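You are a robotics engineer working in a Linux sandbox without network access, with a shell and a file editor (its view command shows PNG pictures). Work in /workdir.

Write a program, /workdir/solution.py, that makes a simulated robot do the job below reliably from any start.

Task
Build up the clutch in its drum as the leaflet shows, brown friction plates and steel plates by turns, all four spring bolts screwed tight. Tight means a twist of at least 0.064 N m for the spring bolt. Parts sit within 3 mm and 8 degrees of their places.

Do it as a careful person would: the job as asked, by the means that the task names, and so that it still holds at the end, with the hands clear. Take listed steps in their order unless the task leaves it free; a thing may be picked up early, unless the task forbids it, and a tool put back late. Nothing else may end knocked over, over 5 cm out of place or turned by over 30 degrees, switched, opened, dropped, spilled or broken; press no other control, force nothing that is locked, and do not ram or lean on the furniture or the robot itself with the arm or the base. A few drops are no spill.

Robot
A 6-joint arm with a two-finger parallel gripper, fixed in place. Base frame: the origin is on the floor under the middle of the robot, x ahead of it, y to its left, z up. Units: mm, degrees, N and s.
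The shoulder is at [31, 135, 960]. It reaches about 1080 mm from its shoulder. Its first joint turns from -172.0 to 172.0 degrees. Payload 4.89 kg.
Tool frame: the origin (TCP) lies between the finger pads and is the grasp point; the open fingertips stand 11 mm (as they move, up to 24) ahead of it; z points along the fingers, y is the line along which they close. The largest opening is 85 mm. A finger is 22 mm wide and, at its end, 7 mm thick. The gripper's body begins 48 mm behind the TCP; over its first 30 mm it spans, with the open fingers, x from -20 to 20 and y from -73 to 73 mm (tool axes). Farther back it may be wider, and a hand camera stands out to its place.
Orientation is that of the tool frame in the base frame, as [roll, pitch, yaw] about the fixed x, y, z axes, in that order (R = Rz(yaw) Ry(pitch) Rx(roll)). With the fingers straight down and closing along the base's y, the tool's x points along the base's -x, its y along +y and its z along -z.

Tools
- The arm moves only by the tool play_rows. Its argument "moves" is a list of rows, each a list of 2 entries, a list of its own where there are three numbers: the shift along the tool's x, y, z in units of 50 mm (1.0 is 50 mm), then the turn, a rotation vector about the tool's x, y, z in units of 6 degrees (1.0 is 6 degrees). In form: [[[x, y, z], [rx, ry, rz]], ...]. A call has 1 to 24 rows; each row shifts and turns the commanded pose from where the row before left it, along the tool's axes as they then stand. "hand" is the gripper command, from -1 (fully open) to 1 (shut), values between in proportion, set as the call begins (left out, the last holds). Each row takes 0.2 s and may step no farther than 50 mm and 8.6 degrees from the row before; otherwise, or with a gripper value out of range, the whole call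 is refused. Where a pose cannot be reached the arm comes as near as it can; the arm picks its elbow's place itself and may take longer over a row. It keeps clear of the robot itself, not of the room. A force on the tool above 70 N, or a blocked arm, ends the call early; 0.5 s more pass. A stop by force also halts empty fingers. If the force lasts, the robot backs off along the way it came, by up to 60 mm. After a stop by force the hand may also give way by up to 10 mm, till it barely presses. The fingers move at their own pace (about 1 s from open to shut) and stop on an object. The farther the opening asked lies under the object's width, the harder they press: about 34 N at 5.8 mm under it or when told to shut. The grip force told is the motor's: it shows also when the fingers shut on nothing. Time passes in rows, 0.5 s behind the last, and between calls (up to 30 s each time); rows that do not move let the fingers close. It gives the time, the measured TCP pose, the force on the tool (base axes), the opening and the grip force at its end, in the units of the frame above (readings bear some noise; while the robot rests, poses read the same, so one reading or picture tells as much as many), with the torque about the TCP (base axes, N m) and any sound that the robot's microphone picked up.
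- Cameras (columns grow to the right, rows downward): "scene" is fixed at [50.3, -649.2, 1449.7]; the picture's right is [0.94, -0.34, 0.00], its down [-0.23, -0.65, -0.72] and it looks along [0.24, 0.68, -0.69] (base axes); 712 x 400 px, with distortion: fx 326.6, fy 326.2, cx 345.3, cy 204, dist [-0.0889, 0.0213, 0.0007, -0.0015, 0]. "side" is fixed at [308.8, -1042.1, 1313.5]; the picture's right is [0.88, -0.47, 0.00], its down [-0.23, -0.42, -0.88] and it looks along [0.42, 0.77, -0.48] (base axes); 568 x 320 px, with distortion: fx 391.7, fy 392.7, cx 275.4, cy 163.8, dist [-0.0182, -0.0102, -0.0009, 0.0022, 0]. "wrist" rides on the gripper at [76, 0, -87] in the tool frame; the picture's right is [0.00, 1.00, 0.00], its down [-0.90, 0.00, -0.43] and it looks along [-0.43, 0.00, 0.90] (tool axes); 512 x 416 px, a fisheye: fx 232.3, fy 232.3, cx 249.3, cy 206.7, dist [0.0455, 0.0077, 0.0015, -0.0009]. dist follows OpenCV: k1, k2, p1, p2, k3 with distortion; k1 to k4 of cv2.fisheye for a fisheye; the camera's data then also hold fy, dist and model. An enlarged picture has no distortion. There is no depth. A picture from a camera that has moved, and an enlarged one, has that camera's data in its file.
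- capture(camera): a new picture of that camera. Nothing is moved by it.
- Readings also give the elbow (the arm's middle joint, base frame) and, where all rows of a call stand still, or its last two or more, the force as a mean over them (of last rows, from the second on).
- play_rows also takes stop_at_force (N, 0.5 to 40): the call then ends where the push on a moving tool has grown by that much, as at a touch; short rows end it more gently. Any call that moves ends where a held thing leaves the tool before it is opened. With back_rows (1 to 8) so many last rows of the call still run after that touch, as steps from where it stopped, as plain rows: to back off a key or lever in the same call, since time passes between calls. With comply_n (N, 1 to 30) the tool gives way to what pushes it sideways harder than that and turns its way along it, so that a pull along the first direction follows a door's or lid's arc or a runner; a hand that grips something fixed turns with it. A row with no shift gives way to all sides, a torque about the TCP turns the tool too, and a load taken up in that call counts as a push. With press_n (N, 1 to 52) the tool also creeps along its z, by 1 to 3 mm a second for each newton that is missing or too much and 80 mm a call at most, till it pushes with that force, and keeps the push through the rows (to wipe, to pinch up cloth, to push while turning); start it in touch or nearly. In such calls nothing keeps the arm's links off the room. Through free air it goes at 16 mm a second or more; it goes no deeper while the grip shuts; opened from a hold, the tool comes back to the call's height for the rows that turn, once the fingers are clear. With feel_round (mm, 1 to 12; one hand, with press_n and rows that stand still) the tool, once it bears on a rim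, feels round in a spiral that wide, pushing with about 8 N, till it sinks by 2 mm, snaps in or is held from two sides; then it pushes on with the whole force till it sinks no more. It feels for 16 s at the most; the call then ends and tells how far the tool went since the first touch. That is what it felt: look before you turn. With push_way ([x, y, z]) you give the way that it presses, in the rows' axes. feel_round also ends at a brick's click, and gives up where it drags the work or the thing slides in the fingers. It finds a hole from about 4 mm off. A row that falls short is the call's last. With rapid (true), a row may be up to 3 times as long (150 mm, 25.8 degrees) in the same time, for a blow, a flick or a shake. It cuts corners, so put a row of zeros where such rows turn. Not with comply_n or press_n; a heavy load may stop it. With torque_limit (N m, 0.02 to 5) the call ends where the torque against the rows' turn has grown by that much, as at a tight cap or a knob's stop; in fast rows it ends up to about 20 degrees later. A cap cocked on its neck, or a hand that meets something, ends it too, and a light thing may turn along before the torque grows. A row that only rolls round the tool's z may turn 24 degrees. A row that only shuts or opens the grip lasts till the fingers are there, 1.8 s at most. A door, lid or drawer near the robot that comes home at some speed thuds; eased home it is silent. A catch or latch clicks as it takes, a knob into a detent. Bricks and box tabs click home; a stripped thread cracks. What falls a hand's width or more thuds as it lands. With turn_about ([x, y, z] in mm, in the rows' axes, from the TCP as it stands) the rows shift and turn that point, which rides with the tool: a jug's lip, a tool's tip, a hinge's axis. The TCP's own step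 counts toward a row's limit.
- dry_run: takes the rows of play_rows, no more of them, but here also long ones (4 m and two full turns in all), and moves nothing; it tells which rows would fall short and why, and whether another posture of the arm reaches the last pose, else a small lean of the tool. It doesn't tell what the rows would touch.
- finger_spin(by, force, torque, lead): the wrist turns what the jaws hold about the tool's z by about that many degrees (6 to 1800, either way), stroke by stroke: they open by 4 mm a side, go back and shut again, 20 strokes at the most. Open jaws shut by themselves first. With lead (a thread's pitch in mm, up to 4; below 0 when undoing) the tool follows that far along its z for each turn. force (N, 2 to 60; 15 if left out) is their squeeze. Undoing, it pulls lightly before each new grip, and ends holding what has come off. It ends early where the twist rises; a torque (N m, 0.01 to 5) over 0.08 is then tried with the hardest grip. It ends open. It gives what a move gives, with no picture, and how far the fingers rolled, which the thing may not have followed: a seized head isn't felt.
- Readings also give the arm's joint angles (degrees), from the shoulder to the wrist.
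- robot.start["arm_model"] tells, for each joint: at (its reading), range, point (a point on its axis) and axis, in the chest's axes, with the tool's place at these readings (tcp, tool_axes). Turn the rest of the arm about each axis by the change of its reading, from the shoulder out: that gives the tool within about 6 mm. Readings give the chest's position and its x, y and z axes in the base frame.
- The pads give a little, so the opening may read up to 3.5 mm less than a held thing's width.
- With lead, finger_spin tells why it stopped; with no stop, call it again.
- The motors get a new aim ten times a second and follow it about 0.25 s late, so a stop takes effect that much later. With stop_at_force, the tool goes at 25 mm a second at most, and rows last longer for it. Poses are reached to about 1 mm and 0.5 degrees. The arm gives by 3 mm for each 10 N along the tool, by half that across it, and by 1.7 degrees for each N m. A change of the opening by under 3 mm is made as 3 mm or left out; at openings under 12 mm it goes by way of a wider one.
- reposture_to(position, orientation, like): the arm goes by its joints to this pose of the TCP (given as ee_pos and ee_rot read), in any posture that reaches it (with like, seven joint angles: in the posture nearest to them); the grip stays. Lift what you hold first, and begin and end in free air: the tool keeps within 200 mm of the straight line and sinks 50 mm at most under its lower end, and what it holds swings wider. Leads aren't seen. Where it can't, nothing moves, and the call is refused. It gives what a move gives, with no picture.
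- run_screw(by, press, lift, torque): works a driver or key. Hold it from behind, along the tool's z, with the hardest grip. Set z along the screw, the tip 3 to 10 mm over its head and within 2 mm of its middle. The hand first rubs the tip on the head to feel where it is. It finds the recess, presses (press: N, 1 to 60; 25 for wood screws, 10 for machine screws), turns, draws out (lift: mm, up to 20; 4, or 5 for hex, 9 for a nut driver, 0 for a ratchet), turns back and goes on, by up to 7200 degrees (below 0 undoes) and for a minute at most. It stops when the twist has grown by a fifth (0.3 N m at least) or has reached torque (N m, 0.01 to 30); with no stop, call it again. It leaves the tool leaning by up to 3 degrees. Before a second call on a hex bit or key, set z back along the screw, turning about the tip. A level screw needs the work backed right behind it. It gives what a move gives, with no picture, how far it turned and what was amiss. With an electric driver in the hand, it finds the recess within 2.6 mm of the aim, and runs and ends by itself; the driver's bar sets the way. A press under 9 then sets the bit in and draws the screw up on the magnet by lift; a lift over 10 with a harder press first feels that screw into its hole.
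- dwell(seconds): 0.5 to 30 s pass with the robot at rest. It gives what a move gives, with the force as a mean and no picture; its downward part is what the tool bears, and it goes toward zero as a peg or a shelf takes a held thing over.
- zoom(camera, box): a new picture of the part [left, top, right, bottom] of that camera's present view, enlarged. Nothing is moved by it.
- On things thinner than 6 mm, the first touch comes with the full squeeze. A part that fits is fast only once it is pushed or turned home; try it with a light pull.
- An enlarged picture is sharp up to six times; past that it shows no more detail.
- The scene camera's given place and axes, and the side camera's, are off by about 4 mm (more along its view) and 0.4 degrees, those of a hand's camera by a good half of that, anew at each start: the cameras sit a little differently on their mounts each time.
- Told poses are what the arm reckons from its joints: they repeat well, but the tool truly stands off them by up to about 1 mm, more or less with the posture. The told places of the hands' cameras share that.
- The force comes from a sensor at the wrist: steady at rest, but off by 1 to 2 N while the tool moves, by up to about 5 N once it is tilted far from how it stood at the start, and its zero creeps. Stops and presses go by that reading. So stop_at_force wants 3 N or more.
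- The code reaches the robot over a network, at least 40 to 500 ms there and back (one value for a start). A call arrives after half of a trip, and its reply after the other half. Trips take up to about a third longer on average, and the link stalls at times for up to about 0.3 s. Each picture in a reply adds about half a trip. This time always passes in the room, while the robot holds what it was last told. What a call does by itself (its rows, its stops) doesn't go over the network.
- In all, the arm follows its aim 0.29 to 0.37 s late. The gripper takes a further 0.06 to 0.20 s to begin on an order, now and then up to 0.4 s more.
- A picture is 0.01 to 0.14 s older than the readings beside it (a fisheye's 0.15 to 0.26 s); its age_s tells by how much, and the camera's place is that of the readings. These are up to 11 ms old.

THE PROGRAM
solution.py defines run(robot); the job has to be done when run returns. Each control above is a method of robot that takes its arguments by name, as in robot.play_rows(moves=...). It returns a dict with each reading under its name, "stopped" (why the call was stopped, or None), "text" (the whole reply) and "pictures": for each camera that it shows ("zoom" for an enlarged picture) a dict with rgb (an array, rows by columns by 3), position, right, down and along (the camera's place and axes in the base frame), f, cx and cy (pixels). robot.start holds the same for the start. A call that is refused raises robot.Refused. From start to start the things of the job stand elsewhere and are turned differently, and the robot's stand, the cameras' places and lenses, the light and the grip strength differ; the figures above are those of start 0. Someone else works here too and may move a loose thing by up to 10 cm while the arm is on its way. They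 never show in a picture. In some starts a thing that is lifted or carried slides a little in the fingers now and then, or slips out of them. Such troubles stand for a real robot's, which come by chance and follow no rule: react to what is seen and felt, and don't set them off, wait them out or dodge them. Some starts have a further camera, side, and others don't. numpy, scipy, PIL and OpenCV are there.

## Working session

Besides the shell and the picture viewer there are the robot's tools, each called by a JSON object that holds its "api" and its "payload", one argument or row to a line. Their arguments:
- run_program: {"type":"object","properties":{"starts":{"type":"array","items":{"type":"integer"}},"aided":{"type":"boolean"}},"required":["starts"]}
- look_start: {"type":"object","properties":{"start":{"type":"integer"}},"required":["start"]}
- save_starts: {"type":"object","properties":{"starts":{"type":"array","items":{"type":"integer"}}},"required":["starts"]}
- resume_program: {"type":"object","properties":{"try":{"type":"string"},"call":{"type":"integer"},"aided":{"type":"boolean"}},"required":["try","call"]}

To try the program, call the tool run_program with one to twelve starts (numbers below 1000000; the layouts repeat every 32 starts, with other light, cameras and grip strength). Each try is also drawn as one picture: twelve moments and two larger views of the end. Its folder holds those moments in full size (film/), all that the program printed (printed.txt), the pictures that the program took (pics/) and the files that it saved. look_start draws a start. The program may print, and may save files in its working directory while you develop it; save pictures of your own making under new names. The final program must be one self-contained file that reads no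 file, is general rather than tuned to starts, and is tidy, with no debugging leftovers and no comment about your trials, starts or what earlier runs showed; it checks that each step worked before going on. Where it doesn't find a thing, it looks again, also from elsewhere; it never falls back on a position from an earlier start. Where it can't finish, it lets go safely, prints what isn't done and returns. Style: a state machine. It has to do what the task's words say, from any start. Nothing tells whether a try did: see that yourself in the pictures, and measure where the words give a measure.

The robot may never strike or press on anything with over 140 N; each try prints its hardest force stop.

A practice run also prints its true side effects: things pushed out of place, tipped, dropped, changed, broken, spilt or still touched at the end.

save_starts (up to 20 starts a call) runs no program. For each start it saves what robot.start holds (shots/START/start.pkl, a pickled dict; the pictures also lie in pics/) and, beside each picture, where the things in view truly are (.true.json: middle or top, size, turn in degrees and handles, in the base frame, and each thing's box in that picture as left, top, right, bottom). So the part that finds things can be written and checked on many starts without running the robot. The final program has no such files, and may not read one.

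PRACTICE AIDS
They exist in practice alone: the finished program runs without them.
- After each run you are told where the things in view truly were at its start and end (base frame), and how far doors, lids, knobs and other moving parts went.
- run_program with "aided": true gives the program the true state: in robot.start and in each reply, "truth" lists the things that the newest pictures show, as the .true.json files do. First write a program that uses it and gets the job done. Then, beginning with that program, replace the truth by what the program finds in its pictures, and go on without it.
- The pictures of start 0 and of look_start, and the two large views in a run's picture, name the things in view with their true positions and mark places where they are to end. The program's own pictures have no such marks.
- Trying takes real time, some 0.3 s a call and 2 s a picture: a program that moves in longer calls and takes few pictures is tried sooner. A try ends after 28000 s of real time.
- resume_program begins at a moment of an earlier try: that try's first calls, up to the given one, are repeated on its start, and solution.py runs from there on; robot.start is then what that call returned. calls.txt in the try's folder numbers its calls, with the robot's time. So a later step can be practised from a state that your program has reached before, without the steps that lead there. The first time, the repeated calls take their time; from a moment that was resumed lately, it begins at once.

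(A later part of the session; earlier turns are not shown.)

{"api": "run_program", "payload": {
  "starts": [288,289,291,294,298,301],
  "aided": true
}}

```text
start 288: the program ran to its end; ended at 138 s after 55 calls; force stops 0; side effects: none; picture: runs/038_start288/film.png
truly, at the start (base frame, mm): bronze thrust washer middle [610.0, -236.0, 758.0], turned -90.0 degrees; clutch hub middle [626.0, -127.0, 765.0], turned -94.0 degrees; brown friction plate middle [692.0, 204.0, 759.0], turned -98.0 degrees; steel plate middle [826.0, -452.0, 758.0], turned -85.0 degrees; brown friction plate middle [669.0, 56.0, 759.0], turned -88.0 degrees; steel plate middle [821.0, -602.0, 758.0], turned -71.0 degrees; brown friction plate middle [850.0, 180.0, 759.0], turned -78.0 degrees; steel plate middle [661.0, -597.0, 758.0], turned -57.0 degrees; brown friction plate middle [828.0, 32.0, 759.0], turned -68.0 degrees; pressure plate middle [792.0, -446.0, 769.0], turned 18.0 degrees; blue clutch spring middle [719.0, -252.0, 760.0], turned 173.0 degrees; blue clutch spring middle [759.0, -274.0, 759.0], turned 72.0 degrees; blue clutch spring middle [813.0, -329.0, 751.0], turned 178.0 degrees; blue clutch spring middle [655.0, -326.0, 760.0], turned -90.0 degrees; spring bolt middle [655.0, -236.0, 765.0], turned -90.0 degrees; spring bolt middle [655.0, -281.0, 765.0], turned -90.0 degrees
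truly, at the end (base frame, mm): bronze thrust washer middle [728.0, -223.0, 750.0], turned -66.0 degrees; clutch hub middle [626.0, -127.0, 765.0], turned -94.0 degrees; brown friction plate middle [692.0, 204.0, 759.0], turned -98.0 degrees; steel plate middle [826.0, -452.0, 758.0], turned -85.0 degrees; brown friction plate middle [669.0, 56.0, 759.0], turned -88.0 degrees; steel plate middle [821.0, -602.0, 758.0], turned -71.0 degrees; brown friction plate middle [850.0, 180.0, 759.0], turned -78.0 degrees; steel plate middle [661.0, -597.0, 758.0], turned -57.0 degrees; brown friction plate middle [828.0, 32.0, 759.0], turned -68.0 degrees; pressure plate middle [792.0, -446.0, 769.0], turned 18.0 degrees; blue clutch spring middle [719.0, -252.0, 760.0], turned 173.0 degrees; blue clutch spring middle [759.0, -274.0, 759.0], turned 72.0 degrees; blue clutch spring middle [813.0, -329.0, 751.0], turned 178.0 degrees; blue clutch spring middle [655.0, -326.0, 760.0], turned -90.0 degrees; spring bolt middle [655.0, -236.0, 765.0], turned -90.0 degrees; spring bolt middle [655.0, -281.0, 765.0], turned -90.0 degrees
Not finished: there is no room to grip the washer. Still to be fitted: washer, hub, friction plate, steel plate, friction plate, steel plate, friction plate, steel plate, friction plate, pressure plate, spring, spring, spring, spring, bolt, bolt, bolt, bolt.

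start 289: the program ran to its end; ended at 871 s after 248 calls; force stops 0; side effects: none; picture: runs/038_start289/film.png
truly, at the start (base frame, mm): bronze thrust washer middle [610.0, -236.0, 758.0], turned -90.0 degrees; clutch hub middle [602.0, -144.0, 765.0], turned 179.0 degrees; brown friction plate middle [674.0, 188.0, 759.0], turned -79.0 degrees; steel plate middle [822.0, -456.0, 758.0], turned -66.0 degrees; brown friction plate middle [703.0, 41.0, 759.0], turned -69.0 degrees; steel plate middle [867.0, -599.0, 758.0], turned -52.0 degrees; brown friction plate middle [831.0, 219.0, 759.0], turned -59.0 degrees; steel plate middle [714.0, -646.0, 758.0], turned -38.0 degrees; brown friction plate middle [860.0, 72.0, 759.0], turned -49.0 degrees; pressure plate middle [687.0, -502.0, 767.0], turned 6.0 degrees; blue clutch spring middle [777.0, -134.0, 759.0], turned 126.0 degrees; blue clutch spring middle [731.0, -279.0, 755.0], turned 88.0 degrees; blue clutch spring middle [754.0, -318.0, 751.0], turned 46.0 degrees; blue clutch spring middle [655.0, -326.0, 760.0], turned -90.0 degrees; spring bolt middle [689.0, -205.0, 752.0], turned -180.0 degrees; spring bolt middle [655.0, -281.0, 765.0], turned -90.0 degrees
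truly, at the end (base frame, mm): bronze thrust washer middle [740.0, -239.0, 750.0], turned -86.0 degrees; clutch hub middle [602.0, -144.0, 765.0], turned 179.0 degrees; brown friction plate middle [674.0, 188.0, 759.0], turned -79.0 degrees; steel plate middle [822.0, -456.0, 758.0], turned -66.0 degrees; brown friction plate middle [703.0, 41.0, 759.0], turned -69.0 degrees; steel plate middle [867.0, -599.0, 758.0], turned -52.0 degrees; brown friction plate middle [831.0, 219.0, 759.0], turned -59.0 degrees; steel plate middle [714.0, -646.0, 758.0], turned -38.0 degrees; brown friction plate middle [860.0, 72.0, 759.0], turned -49.0 degrees; pressure plate middle [687.0, -502.0, 767.0], turned 6.0 degrees; blue clutch spring middle [777.0, -134.0, 759.0], turned 126.0 degrees; blue clutch spring middle [762.0, 130.0, 758.0], turned -170.0 degrees; blue clutch spring middle [754.0, -318.0, 751.0], turned 46.0 degrees; blue clutch spring middle [652.0, -331.0, 760.0], turned -92.0 degrees; spring bolt middle [689.0, -205.0, 752.0], turned -180.0 degrees; spring bolt middle [653.0, -286.0, 765.0], turned -92.0 degrees
Not finished: there is no room to grip the washer. Still to be fitted: washer, hub, friction plate, steel plate, friction plate, steel plate, friction plate, steel plate, friction plate, pressure plate, spring, spring, spring, spring, bolt, bolt, bolt, bolt.

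start 291: the program ran to its end; ended at 887 s after 275 calls; force stops 0; side effects: none; picture: runs/038_start291/film.png
truly, at the start (base frame, mm): bronze thrust washer middle [656.0, -89.0, 758.0], turned -89.0 degrees; clutch hub middle [700.0, 13.0, 765.0], turned -90.0 degrees; brown friction plate middle [743.0, 357.0, 759.0], turned -93.0 degrees; steel plate middle [861.0, -306.0, 758.0], turned -76.0 degrees; brown friction plate middle [735.0, 207.0, 759.0], turned -83.0 degrees; steel plate middle [879.0, -455.0, 758.0], turned -62.0 degrees; brown friction plate middle [903.0, 349.0, 759.0], turned -73.0 degrees; steel plate middle [720.0, -474.0, 758.0], turned -48.0 degrees; brown friction plate middle [895.0, 199.0, 759.0], turned -63.0 degrees; pressure plate middle [790.0, -333.0, 767.0], turned -154.0 degrees; blue clutch spring middle [769.0, -4.0, 749.0], turned 87.0 degrees; blue clutch spring middle [747.0, -132.0, 760.0], turned -89.0 degrees; blue clutch spring middle [866.0, -182.0, 751.0], turned 119.0 degrees; blue clutch spring middle [661.0, -156.0, 760.0], turned -54.0 degrees; spring bolt middle [728.0, -73.0, 761.0], turned -169.0 degrees; spring bolt middle [702.0, -133.0, 765.0], turned -89.0 degrees
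truly, at the end (base frame, mm): bronze thrust washer middle [768.0, -45.0, 741.0], turned -60.0 degrees; clutch hub middle [695.0, 13.0, 765.0], turned -90.0 degrees; brown friction plate middle [743.0, 357.0, 759.0], turned -93.0 degrees; steel plate middle [861.0, -306.0, 758.0], turned -76.0 degrees; brown friction plate middle [735.0, 207.0, 759.0], turned -83.0 degrees; steel plate middle [879.0, -455.0, 758.0], turned -62.0 degrees; brown friction plate middle [903.0, 349.0, 759.0], turned -73.0 degrees; steel plate middle [720.0, -474.0, 758.0], turned -48.0 degrees; brown friction plate middle [895.0, 199.0, 759.0], turned -63.0 degrees; pressure plate middle [790.0, -333.0, 767.0], turned -154.0 degrees; blue clutch spring middle [819.0, 276.0, 758.0], turned 20.0 degrees; blue clutch spring middle [747.0, -132.0, 760.0], turned -89.0 degrees; blue clutch spring middle [866.0, -182.0, 751.0], turned 119.0 degrees; blue clutch spring middle [661.0, -156.0, 760.0], turned -54.0 degrees; spring bolt middle [727.0, -72.0, 761.0], turned -169.0 degrees; spring bolt middle [702.0, -133.0, 765.0], turned -89.0 degrees
Not finished: the washer could not be fitted. Still to be fitted: washer, hub, friction plate, steel plate, friction plate, steel plate, friction plate, steel plate, friction plate, pressure plate, spring, spring, spring, spring, bolt, bolt, bolt, bolt.

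start 294: the program ran to its end; ended at 967 s after 296 calls; force stops 0; side effects: none; picture: runs/038_start294/film.png
truly, at the start (base frame, mm): bronze thrust washer middle [560.0, -236.0, 758.0], turned -90.0 degrees; clutch hub middle [599.0, -141.0, 765.0], turned -89.0 degrees; brown friction plate middle [662.0, 171.0, 759.0], turned -92.0 degrees; steel plate middle [794.0, -457.0, 758.0], turned -81.0 degrees; brown friction plate middle [656.0, 21.0, 759.0], turned -82.0 degrees; steel plate middle [799.0, -606.0, 758.0], turned -67.0 degrees; brown friction plate middle [822.0, 164.0, 759.0], turned -72.0 degrees; steel plate middle [639.0, -611.0, 758.0], turned -53.0 degrees; brown friction plate middle [816.0, 14.0, 759.0], turned -62.0 degrees; pressure plate middle [713.0, -544.0, 769.0], turned 17.0 degrees; blue clutch spring middle [679.0, -250.0, 755.0], turned 75.0 degrees; blue clutch spring middle [650.0, -281.0, 760.0], turned -90.0 degrees; blue clutch spring middle [650.0, -326.0, 760.0], turned -90.0 degrees; blue clutch spring middle [605.0, -326.0, 760.0], turned -90.0 degrees; spring bolt middle [605.0, -236.0, 765.0], turned -90.0 degrees; spring bolt middle [605.0, -281.0, 765.0], turned -90.0 degrees
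truly, at the end (base frame, mm): bronze thrust washer middle [770.0, -215.0, 781.0], turned -47.0 degrees; clutch hub middle [770.0, -215.0, 807.0], turned -90.0 degrees; brown friction plate middle [662.0, 171.0, 759.0], turned -92.0 degrees; steel plate middle [794.0, -457.0, 758.0], turned -81.0 degrees; brown friction plate middle [656.0, 21.0, 759.0], turned -82.0 degrees; steel plate middle [799.0, -607.0, 758.0], turned -67.0 degrees; brown friction plate middle [822.0, 164.0, 759.0], turned -72.0 degrees; steel plate middle [639.0, -612.0, 758.0], turned -53.0 degrees; brown friction plate middle [816.0, 14.0, 759.0], turned -62.0 degrees; pressure plate middle [713.0, -544.0, 769.0], turned 17.0 degrees; blue clutch spring middle [738.0, 93.0, 758.0], turned 68.0 degrees; blue clutch spring middle [643.0, -282.0, 760.0], turned -92.0 degrees; blue clutch spring middle [641.0, -327.0, 760.0], turned -93.0 degrees; blue clutch spring middle [597.0, -326.0, 760.0], turned -91.0 degrees; spring bolt middle [599.0, -236.0, 765.0], turned -93.0 degrees; spring bolt middle [598.0, -281.0, 765.0], turned -92.0 degrees

start 298: the program ran to its end; ended at 201 s after 65 calls; force stops 0; side effects: none; picture: runs/038_start298/film.png
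truly, at the start (base frame, mm): bronze thrust washer middle [710.0, -186.0, 758.0], turned -90.0 degrees; clutch hub middle [747.0, -85.0, 765.0], turned -89.0 degrees; brown friction plate middle [748.0, 221.0, 759.0], turned -84.0 degrees; steel plate middle [930.0, -385.0, 758.0], turned -83.0 degrees; brown friction plate middle [765.0, 72.0, 759.0], turned -74.0 degrees; steel plate middle [930.0, -535.0, 758.0], turned -69.0 degrees; brown friction plate middle [907.0, 238.0, 759.0], turned -64.0 degrees; steel plate middle [770.0, -535.0, 758.0], turned -55.0 degrees; brown friction plate middle [924.0, 89.0, 759.0], turned -54.0 degrees; pressure plate middle [823.0, -401.0, 768.0], turned -122.0 degrees; blue clutch spring middle [818.0, -122.0, 749.0], turned 90.0 degrees; blue clutch spring middle [800.0, -231.0, 760.0], turned -90.0 degrees; blue clutch spring middle [849.0, -278.0, 751.0], turned 45.0 degrees; blue clutch spring middle [779.0, -282.0, 760.0], turned 44.0 degrees; spring bolt middle [755.0, -186.0, 765.0], turned -90.0 degrees; spring bolt middle [755.0, -231.0, 765.0], turned -90.0 degrees
truly, at the end (base frame, mm): bronze thrust washer middle [892.0, -173.0, 781.0], turned -17.0 degrees; clutch hub middle [747.0, -85.0, 765.0], turned -89.0 degrees; brown friction plate middle [748.0, 221.0, 759.0], turned -84.0 degrees; steel plate middle [930.0, -385.0, 758.0], turned -83.0 degrees; brown friction plate middle [765.0, 72.0, 759.0], turned -74.0 degrees; steel plate middle [930.0, -535.0, 758.0], turned -69.0 degrees; brown friction plate middle [907.0, 238.0, 759.0], turned -64.0 degrees; steel plate middle [770.0, -535.0, 758.0], turned -55.0 degrees; brown friction plate middle [924.0, 89.0, 759.0], turned -54.0 degrees;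 pressure plate middle [823.0, -401.0, 768.0], turned -122.0 degrees; blue clutch spring middle [818.0, -122.0, 749.0], turned 90.0 degrees; blue clutch spring middle [800.0, -231.0, 760.0], turned -90.0 degrees; blue clutch spring middle [849.0, -278.0, 751.0], turned 45.0 degrees; blue clutch spring middle [779.0, -282.0, 760.0], turned 44.0 degrees; spring bolt middle [755.0, -186.0, 765.0], turned -90.0 degrees; spring bolt middle [755.0, -231.0, 765.0], turned -90.0 degrees
Not finished: there is no room to grip the washer. Still to be fitted: washer, hub, friction plate, steel plate, friction plate, steel plate, friction plate, steel plate, friction plate, pressure plate, spring, spring, spring, spring, bolt, bolt, bolt, bolt.

start 301: the program ran to its end; ended at 195 s after 64 calls; force stops 0; side effects: none; picture: runs/038_start301/film.png
truly, at the start (base frame, mm): bronze thrust washer middle [710.0, -136.0, 758.0], turned -90.0 degrees; clutch hub middle [729.0, -34.0, 765.0], turned -96.0 degrees; brown friction plate middle [741.0, 277.0, 759.0], turned -87.0 degrees; steel plate middle [916.0, -349.0, 758.0], turned -73.0 degrees; brown friction plate middle [748.0, 127.0, 759.0], turned -77.0 degrees; steel plate middle [942.0, -497.0, 758.0], turned -59.0 degrees; brown friction plate middle [901.0, 284.0, 759.0], turned -67.0 degrees; steel plate middle [784.0, -524.0, 758.0], turned -45.0 degrees; brown friction plate middle [907.0, 134.0, 759.0], turned -57.0 degrees; pressure plate middle [898.0, -375.0, 769.0], turned 50.0 degrees; blue clutch spring middle [862.0, -51.0, 759.0], turned -47.0 degrees; blue clutch spring middle [797.0, -157.0, 760.0], turned -123.0 degrees; blue clutch spring middle [955.0, -221.0, 751.0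], turned -117.0 degrees; blue clutch spring middle [755.0, -226.0, 760.0], turned -90.0 degrees; spring bolt middle [755.0, -136.0, 765.0], turned -90.0 degrees; spring bolt middle [755.0, -181.0, 765.0], turned -90.0 degrees
truly, at the end (base frame, mm): bronze thrust washer middle [883.0, -121.0, 781.0], turned -73.0 degrees; clutch hub middle [729.0, -34.0, 765.0], turned -96.0 degrees; brown friction plate middle [741.0, 277.0, 759.0], turned -87.0 degrees; steel plate middle [916.0, -349.0, 758.0], turned -73.0 degrees; brown friction plate middle [748.0, 127.0, 759.0], turned -77.0 degrees; steel plate middle [942.0, -497.0, 758.0], turned -59.0 degrees; brown friction plate middle [901.0, 284.0, 759.0], turned -67.0 degrees; steel plate middle [784.0, -524.0, 758.0], turned -45.0 degrees; brown friction plate middle [907.0, 134.0, 759.0], turned -57.0 degrees; pressure plate middle [898.0, -375.0, 769.0], turned 50.0 degrees; blue clutch spring middle [862.0, -51.0, 759.0], turned -47.0 degrees; blue clutch spring middle [797.0, -157.0, 760.0], turned -123.0 degrees; blue clutch spring middle [955.0, -221.0, 751.0], turned -117.0 degrees; blue clutch spring middle [755.0, -226.0, 760.0], turned -90.0 degrees; spring bolt middle [755.0, -136.0, 765.0], turned -90.0 degrees; spring bolt middle [755.0, -181.0, 765.0], turned -90.0 degrees
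Not finished: there is no room to grip the washer. Still to be fitted: washer, hub, friction plate, steel plate, friction plate, steel plate, friction plate, steel plate, friction plate, pressure plate, spring, spring, spring, spring, bolt, bolt, bolt, bolt.
```

```bash
cd /workdir; for d in runs/0{17,18,19,21,22,23,24,25,26,27,28}_*; do echo "== $d"; grep -E "grasp|gripped|flush|held|dropped|aside|EXP" $d/log.txt | cut -c1-120 | head -14; done 2>/dev/null | head -120
```

```text
== runs/017_start32
== runs/018_start37
== runs/019_start70
== runs/021_start70
#13 t168 EXP 0 0.20 36 share 0.97 touch 8.4 f1.2 at 0.9 f0.3 (36.30, 0.10, -0.02, False) lifted 36.30 0.00 [521.1 -249.3
#29 t186 EXP 0 0.20 30 share 0.97 touch 8.3 f0.5 at 0.5 f0.3 (30.30, 0.10, 0.54, False) lifted 30.30 0.10 [521.2 -249.3 
#45 t205 EXP 0 0.60 36 share 0.97 touch 8.3 f0.2 at 1.0 f0.0 (36.30, 0.00, 0.20, False) lifted 36.30 0.00 [520.9 -249.4 
#61 t223 EXP 0 0.60 30 share 0.97 touch 8.7 f0.5 at 0.9 f0.4 (30.30, 0.10, 0.16, False) lifted 30.30 0.10 [520.9 -249.4 
#77 t241 EXP 0 -0.30 36 share 0.97 touch 8.4 f0.6 at -0.1 f0.5 (36.30, 0.10, 0.34, False) lifted 36.30 0.00 [521.2 -249.
#93 t259 EXP 0 0.20 34 share 0.97 touch 8.4 f0.5 at 0.6 f-0.8 (34.50, 0.10, -0.15, False) lifted 34.50 0.00 [521.2 -249.
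#109 t279 EXP 20 0.20 36 share 0.97 touch 6.2 f0.1 at 0.3 f-0.4 (36.30, 0.10, -0.33, False) lifted 36.30 0.00 [521.1 -24
#125 t298 EXP 20 0.20 30 share 0.97 touch 6.0 f-0.4 at 0.0 f-0.2 (30.30, 0.10, -0.34, False) lifted 30.30 0.10 [520.8 -2
#141 t319 EXP 45 0.20 36 share 0.97 touch 3.0 f-1.1 at 0.0 f-2.0 (36.30, 0.10, -2.04, False) lifted 36.30 0.10 [521.0 -2
#157 t342 EXP 45 0.20 30 share 0.97 touch 2.2 f-2.0 at 0.7 f0.5 (30.30, 0.00, 1.31, False) lifted 30.30 0.00 [520.9 -249
#173 t362 EXP 8 0.20 36 share 0.97 touch 7.4 f-0.1 at 0.4 f0.6 (36.30, 0.00, 0.18, False) lifted 36.30 0.10 [521.8 -246.
#189 t380 EXP 8 0.20 30 share 0.97 touch 7.5 f0.1 at 1.6 f-0.3 (30.30, 0.00, -0.27, False) lifted 30.30 0.10 [521.4 -246
== runs/022_start70
#13 t170 EXP 0 0.20 36 share 0.97 touch -0.5 f0.7 at 0.6 f0.3 (36.30, 0.00, 0.61, False) lifted 36.30 0.00 [521.1 -249.2
#29 t191 EXP 0 0.20 30 share 0.97 touch -0.5 f0.1 at 0.8 f0.6 (30.30, 0.30, 4.12, False) lifted 30.30 0.10 [520.8 -249.9
#45 t212 EXP 0 0.60 36 share 0.94 touch -0.4 f0.5 at 1.2 f0.1 (36.30, 0.00, 0.19, False) lifted 36.30 0.10 [521.3 -252.7
#61 t235 EXP 0 0.60 30 share 0.94 touch -0.6 f0.2 at 1.0 f0.3 (30.30, 0.30, 3.93, False) lifted 30.30 0.00 [521.1 -252.7
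#75 t254 EXP 0 -0.30 36 share 0.94 touch -0.5 f0.4 at 0.2 f0.0 (36.30, 0.00, 1.37, False) lifted 36.30 0.00 [521.5 -255.
#91 t275 EXP 0 0.20 34 share 0.94 touch -0.4 f0.4 at 1.5 f-0.5 (34.50, 0.90, 0.21, False) lifted 34.50 0.10 [521.2 -255.
#107 t296 EXP 20 0.20 36 share 0.96 touch 2.0 f0.3 at 0.3 f-0.9 (36.30, 0.70, 0.52, False) lifted 36.30 0.00 [521.3 -257
#123 t318 EXP 20 0.20 30 share 0.97 touch 2.6 f0.1 at 0.8 f-0.8 (30.30, 0.40, -0.03, False) lifted 30.30 0.10 [521.4 -25
#139 t340 EXP 45 0.20 36 share 0.97 touch 0.5 f-0.2 at 0.0 f-0.2 (36.30, 0.00, 0.18, False) lifted 36.30 0.20 [521.3 -25
#154 t362 EXP 45 0.20 30 share 0.97 touch 0.5 f-0.4 at 0.6 f-0.7 (35.10, 19.10, -0.57, False) lifted 35.10 18.90 [521.4 
#170 t383 EXP 8 0.20 36 share 0.97 touch 5.8 f0.7 at 0.5 f-1.3 (36.00, 0.00, -0.98, False) lifted 36.00 0.10 [521.1 -259
#186 t404 EXP 8 0.20 30 share 0.97 touch 5.9 f-0.1 at 0.5 f-0.1 (30.00, 0.10, -0.20, False) lifted 30.00 0.10 [521.5 -25
== runs/023_start70
#9 t167 EXP 45 10 0 30 True touch -0.5 f-0.1 at 0.0 f-0.1 (35.10, 18.50, 1.26, False) lifted 35.10 18.90 ([-0.7 -0.7 -0.
#20 t187 EXP 45 10 0 30 False touch -4.4 f-1.1 at 0.0 f-1.1 (30.30, 0.10, -0.91, False) lifted 30.30 0.10 
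#31 t206 EXP 45 10 0.50 30 False touch -3.8 f-0.8 at 0.0 f-0.6 (30.30, 0.10, -0.59, False) lifted 30.30 0.00 
#42 t225 EXP 45 10 -1 30 False touch -4.5 f-0.7 at -1.1 f-0.4 (30.30, 0.00, -0.75, False) lifted 30.30 0.10 
#52 t243 EXP 45 14 0 30 False touch -4.7 f-0.9 at 0.0 f-0.9 (30.30, 0.10, -0.74, False) lifted 30.30 0.00 
#62 t261 EXP 45 6 0 30 False touch -3.9 f-0.7 at 0.0 f-0.7 (30.30, 0.10, -0.85, False) lifted 30.30 0.10 
#73 t280 EXP 45 10 0 0 False touch -4.4 f-0.9 at 0.0 f-0.9 (0.00, 26.50, -0.82, False) lifted 0.00 26.40 ([-14.5 1.3 5.1
#84 t300 EXP 56 10 0 30 False touch 1.4 f-0.7 at 0.0 f-0.7 (30.00, 0.00, -1.15, False) lifted 30.00 0.10 
#94 t318 EXP 56 14 0 30 False touch 2.8 f-0.8 at 0.0 f-0.8 (30.00, 0.10, -0.85, False) lifted 30.00 0.10 
#104 t335 EXP 35 10 0 30 False touch -4.1 f-0.2 at 0.0 f-0.2 (30.00, 0.10, -0.22, False) lifted 30.00 0.10 
#115 t354 EXP 35 10 -1 30 False touch -3.8 f0.3 at -1.1 f0.2 (30.00, 0.10, 0.06, False) lifted 30.00 0.10 
#125 t371 EXP 25 10 0 30 False touch -4.1 f0.1 at 0.0 f0.1 (30.00, 0.10, 0.09, False) lifted 30.00 0.10 
#136 t389 EXP 25 10 -1 30 False touch -4.1 f0.9 at -0.9 f0.0 (30.00, 0.10, -0.05, False) lifted 30.00 0.00 
#146 t406 EXP 12 10 0 30 False touch -4.5 f-0.7 at 0.0 f-0.7 (30.00, 0.10, -0.72, False) lifted 30.00 0.10 
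== runs/024_start70
#9 t167 EXP 45 10 0 30 True touch -0.4 f-0.1 at 0.0 f-0.1 (35.10, 18.10, 1.21, False) lifted 35.10 18.80 ([5.2 -0.9 -2.3
#21 t190 EXP 45 10 0 30 True touch -0.2 f0.0 at 0.0 f0.0 (35.10, 19.10, 1.10, False) lifted 35.10 18.60 ([-0.4 -0.1 -0.3
#34 t211 EXP 45 10 0.50 30 True touch -0.4 f0.1 at 0.1 f-0.6 (35.10, 18.20, -0.21, False) lifted 35.10 18.30 ([-0.6 -0.5
#47 t232 EXP 45 10 -1 30 True touch -0.4 f-0.2 at 0.0 f1.6 (35.10, 18.00, 3.69, False) lifted 35.10 17.90 ([3.6 0.0 -2.6
#59 t252 EXP 45 14 0 30 True touch -0.3 f-0.5 at 0.0 f-0.5 (35.10, 18.80, 0.98, False) lifted 35.10 18.80 ([3.1 -0.4 -1.
#71 t272 EXP 45 6 0 30 True touch -0.3 f-0.2 at 0.0 f-0.2 (35.10, 18.60, 1.72, False) lifted 35.10 18.70 ([5.0 -0.2 -2.1
#83 t291 EXP 45 10 0 0 True touch -0.3 f0.0 at 0.0 f0.0 (35.10, 32.60, 1.53, False) lifted 35.10 33.20 ([0.1 -0.7 -0.5],
#95 t311 EXP 56 10 0 30 True touch -0.3 f-0.6 at 0.0 f-0.6 (35.10, 18.50, 1.10, False) lifted 35.10 19.10 ([201.3 -3.3 -
#107 t332 EXP 56 14 0 30 True touch -0.2 f-0.4 at 0.0 f-0.4 (35.10, 19.80, 1.34, False) lifted 35.10 19.20 ([161.7 0.2 -
#118 t352 STOPPED stopped in row 5: the held thing left the tool; the commanded pose is now the measured one
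#118 t352 EXP 35 10 0 30 True touch -0.4 f-0.1 at 0.0 f-0.1 (35.10, 18.20, 1.33, False) lifted 30.00 0.00 
#130 t372 EXP 35 10 -1 30 True touch -0.5 f-0.4 at 0.0 f1.9 (35.10, 18.50, 3.77, False) lifted 35.10 18.60 ([1.3 -0.2 -2
#142 t391 EXP 25 10 0 30 True touch -0.5 f-0.3 at 0.0 f-0.3 (35.10, 18.90, 1.73, False) lifted 35.10 18.80 ([0.5 -0.3 -0
#155 t411 EXP 25 10 -1 30 True touch -0.5 f-0.7 at 0.0 f2.0 (35.10, 19.20, 3.71, False) lifted 35.10 18.70 ([0.1 -0.2 -1
== runs/025_start70
#3 t160 grasp lean 14.97 entry 43 cost 23.20 flush
#9 t175 STOPPED stopped in row 1: the held thing left the tool; the commanded pose is now the measured one
#9 t175 gripped 30.00 0.00
#14 t185 grasp lean 15.05 entry 43 cost 23.20 flush
#19 t198 gripped 30.00 0.30
#24 t208 grasp lean 15.56 entry 43 cost 23.20 flush
#29 t221 gripped 30.30 1.80
#34 t232 grasp lean 15.51 entry 43 cost 23.20 flush
#39 t245 gripped 30.00 0.10
#44 t255 grasp lean 15.83 entry 43 cost 23.20 flush
#52 t276 grasp lean 15.99 entry 43 cost 23.20 flush
#57 t289 gripped 27.90 0.30
#62 t299 grasp lean 16.15 entry 43 cost 23.20 flush
#70 t319 grasp lean 16.49 entry 43 cost 23.20 flush
== runs/026_start196
#4 t147 grasp lean 32.55 entry 43 cost 26.40 flush
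#9 t166 STOPPED stopped in row 1: the held thing left the tool; the commanded pose is now the measured one
#9 t166 gripped 31.00 0.00
#14 t180 grasp lean 32.77 entry 43 cost 26.40 flush
#19 t199 gripped 35.30 18.60
#22 t206 held washer [0.1 0.6 0.4] [-0.0 -0.5 -0.1] 0.98
#45 t254 grasp lean 0.07 entry 72.60 cost 0.00 
#50 t265 gripped 63.70 38.40
#53 t269 held hub [0.1 1.1 0.1] [0.0 0.1 -0.0] 0.85
== runs/027_start163
#10 t1738 grasp lean 54.00 entry 30 cost 48.05 
#16 t1761 gripped 20.90 21.70
#17 t1762 aside 25.35 P[700.5 2.8 755.8][-1.0 -150.6 97.8]
#37 t1810 grasp lean 12.00 entry 30 cost 37.62 
#43 t1824 gripped 20.90 21.60
#44 t1826 aside 12.98 P[700.6 2.1 741.5][-42.6 41.8 83.6]
#55 t1850 grasp lean 42.73 entry 21.00 cost 5.73 
#60 t1861 gripped 12.40 21.90
#63 t1867 held bolt [-1.3 -0.8 -0.8] [-0.0 -1.0 -4.1] 0.64
== runs/028_start70
#3 t160 grasp lean 24.00 entry 43 cost 24.80 flush
#10 t176 flush [-0.5 0.5 -1.0] [0.1 0.2 -0.1] [-0.6 0.3 4.0] [-0.6 -0.3 0.2]
#11 t178 gripped 29.10 2.20
#16 t188 grasp lean 24.00 entry 43 cost 24.80 flush
#23 t204 flush [-0.0 0.5 -1.6] [0.1 -0.2 -0.1] [0.5 0.3 3.1] [-0.5 1.7 0.1]
#24 t206 gripped 35.70 17.90
#25 t207 STOPPED stopped in row 3: the held thing left the tool; the commanded pose is now the measured one
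#25 t207 dropped stopped in row 3: the held thing left the tool; the commanded pose is now the measured one P[521.0 -250
#36 t229 grasp lean 24.00 entry 43 cost 24.80 flush
#42 t243 flush [0.2 0.1 -1.1] [0.0 0.4 -0.1] [-0.1 0.4 4.2] [-0.7 0.1 0.2]
#43 t245 STOPPED stopped in row 1: the held thing left the tool; the commanded pose is now the measured one
#43 t245 gripped 30.30 0.10
#48 t254 grasp lean 24.00 entry 43 cost 24.80 flush
#55 t271 flush [-0.2 -0.2 -1.4] [-0.1 -0.4 0.0] [0.5 1.0 3.4] [-1.5 1.3 0.2]
```

```bash
cd /workdir; for s in 291 294; do echo == $s; grep -vE "identify|hub -|drum|calibrated|touch" runs/038_start$s/log.txt | cut -c1-150 | head -90; done
```

```text
== 291
#42 t105 survey {}
#42 t105 choose <washer [655.0 -88.5 758.9] y-0 t1.8> False 1.58
#45 t111 locate <washer [654.8 -88.4 758.6] y0 t0.7> [-0.2 0.2 -0.3] 1.00
#45 t111 grasp lean 0.00 entry 47 cost 0.00 
#49 t120 down False 0.51 [0.3 -0.4 0.5]
#50 t122 gripped 37.40 23.00
#52 t127 DROP washer 63.09
#53 t129 dropped the held thing left the tool P[831.5 -69.1 849.1][-15.7 -179.2 0.3]
#66 t177 on clutch <washer [917.0 -3.2 783.5] y0 t10.1> 0.10
#74 t218 choose <washer [732.1 -71.8 805.9] y-0 t0.2> False 0.03
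#77 t223 locate <washer [733.9 -71.8 806.9] y0 t0.3> [1.7 0.0 1.0] 0.06
#77 t223 again <washer [733.9 -71.8 806.9] y0 t0.3> 0.06
#82 t235 choose <washer [648.1 -23.5 744.1] y0 t5.5> False 19.69
#85 t245 locate <washer [648.0 -23.2 745.0] y-0 t5.9> [-0.1 0.3 0.9] 1.00
#85 t245 grasp lean 10.18 entry 43 cost 5.20 
#89 t257 down False -0.60 [-0.7 -0.2 -0.5]
#90 t258 gripped 35.10 18.90
#92 t263 DROP washer 84.22
#93 t265 dropped the held thing left the tool P[810.2 -54.1 851.8][-14.1 -163.1 -1.6]
#101 t280 choose <hub [698.5 13.4 765.2] y90 t0.2> True 0.38
#104 t315 locate <hub [698.8 13.2 764.8] y90 t0.0> [0.2 -0.2 -0.4] 0.92
#104 t315 grasp lean 0.00 entry 72.60 cost 0.00 
#108 t323 down False 0.09 [-0.3 0.2 0.1]
#109 t325 gripped 63.60 23.80
#110 t327 aside inf None
#115 t336 choose <hub [699.2 12.7 764.7] y90 t0.1> True 0.62
#118 t364 locate <hub [699.1 12.4 764.8] y90 t0.1> [-0.2 -0.4 0.1] 0.89
#118 t364 grasp lean 0.00 entry 72.60 cost 0.00 
#122 t372 down False -0.21 [0.2 -0.2 -0.2]
#123 t374 gripped 63.60 23.30
#124 t376 aside inf None
#129 t384 choose <hub [699.0 12.7 764.6] y90 t0.1> True 5.38
#132 t412 locate <hub [698.0 13.1 765.0] y90 t0.0> [-1.0 0.4 0.4] 0.92
#132 t412 grasp lean 0.00 entry 72.60 cost 0.00 
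#136 t421 down False -0.63 [-0.0 0.3 -0.6]
#137 t423 gripped 63.60 23.80
#138 t424 aside inf None
#143 t434 choose <hub [697.8 12.6 765.2] y90 t0.0> True 5.62
#146 t460 locate <hub [697.4 11.9 764.9] y90 t0.1> [-0.3 -0.7 -0.4] 0.89
#146 t460 grasp lean 0.00 entry 72.60 cost 0.00 
#150 t469 down False 0.63 [-0.3 0.5 0.6]
#151 t471 gripped 63.60 23.90
#152 t472 aside inf None
#157 t482 choose <hub [697.3 12.0 765.0] y90 t0.0> True 10.38
#160 t510 locate <hub [696.7 12.6 765.0] y90 t0.0> [-0.6 0.6 0.1] 0.92
#160 t510 grasp lean 0.00 entry 72.60 cost 0.00 
#164 t518 down False -1.03 [-0.6 -0.3 -1.0]
#165 t520 gripped 63.60 23.70
#166 t522 aside inf None
#171 t531 choose <hub [697.2 12.5 764.9] y90 t0.1> True 10.62
#174 t558 locate <hub [696.5 12.2 765.1] y90 t0.1> [-0.7 -0.3 0.2] 0.89
#174 t558 grasp lean 0.00 entry 72.60 cost 0.00 
#178 t566 down False 0.67 [-0.3 0.4 0.7]
#179 t568 gripped 63.60 24.30
#180 t570 aside inf None
#185 t579 choose <spring [767.8 -4.6 748.6] y-167 t86.6> True 15.30
#190 t613 locate <spring [767.3 -4.4 750.0] y-154 t89.2> [-0.6 0.2 1.4] 0.72
#190 t613 grasp lean 9.83 entry 28 cost 15.00 
#194 t623 down False -0.20 [-0.0 -0.8 -0.1]
#195 t624 gripped 17.90 18.60
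#196 t626 aside 16.36 P[820.7 267.0 759.5][-76.2 76.0 97.6]
#201 t637 choose <hub [696.4 12.6 765.0] y90 t0.0> True 15.38
#204 t663 locate <hub [695.7 13.1 765.2] y90 t0.0> [-0.8 0.6 0.2] 0.93
#204 t663 grasp lean 0.00 entry 72.60 cost 0.00 
#208 t672 down False -0.21 [-0.6 -0.1 -0.2]
#209 t674 gripped 63.60 23.70
#210 t676 aside inf None
#215 t685 choose <hub [695.2 13.1 765.4] y90 t0.0> True 15.62
#218 t713 locate <hub [694.7 12.8 765.0] y90 t0.1> [-0.6 -0.3 -0.4] 0.90
#218 t713 grasp lean 0.00 entry 72.60 cost 0.00 
#222 t721 down False 0.21 [0.3 0.3 0.2]
#223 t724 gripped 63.60 24.30
#224 t725 aside inf None
#229 t734 choose <hub [694.2 12.7 765.2] y90 t0.1> True 20.38
#232 t761 locate <hub [693.4 13.3 765.1] y90 t0.0> [-0.8 0.6 -0.1] 0.93
#232 t761 grasp lean 0.00 entry 72.60 cost 0.00 
#236 t770 down False 0.19 [0.7 0.8 0.2]
#237 t772 gripped 63.60 23.20
#238 t773 aside inf None
#243 t783 choose <hub [693.4 12.8 765.2] y90 t0.1> True 20.62
#246 t808 locate <hub [693.1 12.2 765.0] y90 t0.1> [-0.2 -0.7 -0.2] 0.90
#246 t808 grasp lean 0.00 entry 72.60 cost 0.00 
#250 t817 down False 0.23 [0.1 0.1 0.2]
#251 t819 gripped 63.60 23.40
#252 t820 aside inf None
#257 t829 choose <bolt [726.6 -71.9 760.8] y8 t2.9> True 25.28
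#262 t861 locate <bolt [726.6 -72.1 760.9] y10 t2.0> [0.0 -0.2 0.1] 0.81
#262 t861 grasp lean 18.00 entry 30 cost 22.90 
#266 t872 down False -0.44 [0.3 -0.5 -0.4]
#267 t873 gripped 20.70 23.70
== 294
#38 t87 survey {}
#38 t87 choose <washer [560.5 -235.1 756.8] y0 t1.8> False 5.13
#41 t95 locate <washer [560.2 -235.3 758.0] y0 t0.1> [-0.3 -0.2 1.1] 1.00
#41 t95 grasp lean 0.00 entry 47 cost 0.00 
#45 t103 down False 0.29 [0.2 0.2 0.3]
#46 t106 gripped 37.60 21.60
#48 t109 DROP washer 74.55
#49 t111 dropped the held thing left the tool P[721.4 -219.2 850.4][-46.1 -173.3 0.1]
#57 t125 choose <hub [599.0 -140.5 764.9] y1 t0.2> True 0.18
#60 t161 locate <hub [598.9 -140.1 765.2] y1 t0.2> [-0.1 0.5 0.3] 0.93
#60 t161 grasp lean 0.00 entry 72.60 cost 0.00 
#64 t168 down False 0.68 [-0.3 0.2 0.7]
#65 t170 gripped 63.70 22.30
#66 t172 aside 3.34 P[634.4 -460.1 758.3][0.0 0.0 6.7]
#71 t181 choose <spring [679.6 -248.9 754.6] y177 t48.8> True 32.70
#76 t220 locate <spring [679.3 -250.9 755.0] y174 t49.4> [-0.3 -1.9 0.3] 0.86
#76 t220 grasp lean 11.29 entry 28 cost 16.67 
#80 t239 down False 0.03 [-0.8 -0.7 0.2]
#81 t241 gripped 17.50 21.90
#82 t242 aside inf None
#87 t251 choose <spring [679.6 -251.3 755.0] y174 t49.1> True 40.90
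#92 t292 locate <spring [679.5 -250.8 754.6] y176 t49.6> [-0.1 0.6 -0.4] 0.90
#92 t292 grasp lean 11.84 entry 28 cost 21.67 
#96 t316 down False -0.09 [-0.3 0.2 -0.1]
#97 t319 gripped 17.50 21.80
#98 t320 aside inf None
#103 t328 choose <spring [679.5 -250.4 754.7] y176 t49.9> True 37.47
#108 t369 locate <spring [679.4 -249.8 754.5] y174 t47.7> [-0.1 0.7 -0.3] 0.87
#108 t369 grasp lean 17.00 entry 24 cost 23.67 
#112 t397 down False -0.35 [-0.8 -0.1 -0.2]
#113 t399 gripped 17.50 21.80
#114 t400 aside 53.41 P[749.0 88.8 760.5][-110.0 2.1 102.7]
#120 t412 choose <washer [663.6 -194.4 743.3] y-0 t2.1> False 54.77
#123 t443 locate <washer [662.9 -193.8 742.4] y-0 t2.1> [-0.6 0.5 -0.9] 1.00
#123 t443 grasp lean 32.00 entry 43 cost 8.40 
#128 t460 down False 0.38 [-0.0 -0.2 0.3]
#129 t466 gripped 30.70 2.00
#131 t469 choose <washer [662.9 -193.8 742.4] y-0 t0.0> False 68.30
#134 t498 locate <washer [663.0 -193.3 742.4] y-0 t0.2> [0.1 0.6 -0.0] 1.00
#134 t498 grasp lean 32.00 entry 43 cost 8.40 
#139 t516 down False 0.51 [-0.7 -0.8 -0.0]
#140 t518 STOPPED stopped in row 1: the held thing left the tool; the commanded pose is now the measured one
#140 t518 gripped 29.70 0.00
#142 t520 choose <washer [663.0 -193.3 742.4] y-0 t0.0> False 66.35
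#145 t549 locate <washer [667.5 -193.8 742.2] y-0 t0.4> [4.5 -0.5 -0.1] 0.97
#145 t549 grasp lean 32.00 entry 43 cost 8.40 
#150 t567 down True 1.40 [-0.5 -0.7 1.2]
#151 t572 gripped 31.40 0.90
#153 t575 choose <washer [667.5 -193.8 742.2] y-0 t0.0> False 84.31
#156 t604 locate <washer [668.0 -193.1 742.4] y-0 t0.2> [0.5 0.7 0.1] 0.97
#156 t604 grasp lean 40.00 entry 43 cost 10.00 
#161 t622 down False 0.45 [-0.5 -0.4 0.1]
#162 t624 gripped 34.60 20.10
#164 t629 DROP washer 42.08
#165 t631 dropped the held thing left the tool P[756.0 -217.3 853.1][-82.1 -118.5 -30.7]
#173 t644 choose <washer [663.6 -147.9 741.5] y0 t0.8> False 27.89
#176 t657 locate <washer [663.8 -148.0 741.7] y0 t0.8> [0.2 -0.1 0.2] 1.00
#176 t657 grasp lean 24.00 entry 43 cost 24.80 flush
#181 t672 down False 2.71 [-0.8 0.3 3.3]
#183 t675 flush [-0.4 0.2 -1.7] [-0.3 0.3 0.0] [1.4 -0.6 3.7] [0.1 1.3 -0.8]
#184 t677 gripped 35.30 20.90
#186 t681 DROP washer 72.60
#187 t682 dropped the held thing left the tool P[730.4 -189.4 853.6][-40.6 -151.0 -8.9]
#195 t697 choose <washer [654.5 -164.7 743.8] y0 t2.5> False 15.96
#198 t708 locate <washer [653.5 -163.1 743.3] y0 t1.2> [-1.0 1.6 -0.5] 1.00
#198 t708 grasp lean 0.00 entry 43 cost 2.00 
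#203 t726 down False 0.53 [-0.3 -0.4 0.5]
#204 t732 gripped 30.40 1.30
#206 t734 choose <washer [653.5 -163.1 743.3] y0 t0.0> False 28.46
#209 t746 locate <washer [653.3 -163.3 742.2] y0 t0.1> [-0.2 -0.3 -1.2] 1.00
#209 t746 grasp lean 24.00 entry 43 cost 24.80 flush
#214 t762 down False 3.36 [-0.3 0.2 3.6]
#216 t766 flush [-0.3 0.1 -2.1] [0.1 0.1 0.2] [0.3 0.7 2.9] [-0.7 0.4 -0.3]
#217 t767 gripped 35.30 20.60
#218 t769 carry 2.97 [770.2 -214.2 799.9]
#220 t772 held washer [-1.1 0.9 1.7] [0.0 -0.5 -0.0] 1.00
#220 t772 place [-0.2 -0.3 0.1] 0.78
#222 t776 insert False -0.26 [-0.1 0.7 -0.3] [0.3 1.2 0.1]
#229 t787 verify washer [0.5 -0.2 -0.0] 1.51 -0.00 1.00
#229 t787 choose <hub [634.2 -460.5 782.1] y7 t0.1> False 0.12
#232 t794 locate <hub [634.4 -459.9 782.0] y7 t0.2> [0.3 0.6 -0.1] 0.93
#232 t794 grasp lean 0.00 entry 72.60 cost 0.00 
#236 t801 down False -0.02 [0.4 -0.6 -0.0]
#237 t803 gripped 63.70 21.80
#239 t807 DROP hub 70.29
#240 t808 dropped the held thing left the tool P[748.3 -253.9 875.3][-69.1 -166.1 -0.4]
#248 t822 choose <hub [718.0 -331.2 769.6] y9 t5.2> False 0.17
#251 t828 locate <hub [717.7 -331.0 769.9] y9 t5.2> [-0.3 0.1 0.3] 0.92
#251 t828 grasp lean 5.17 entry 72.60 cost 0.00 
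#255 t835 down False 0.92 [-0.0 -0.8 0.8]
```

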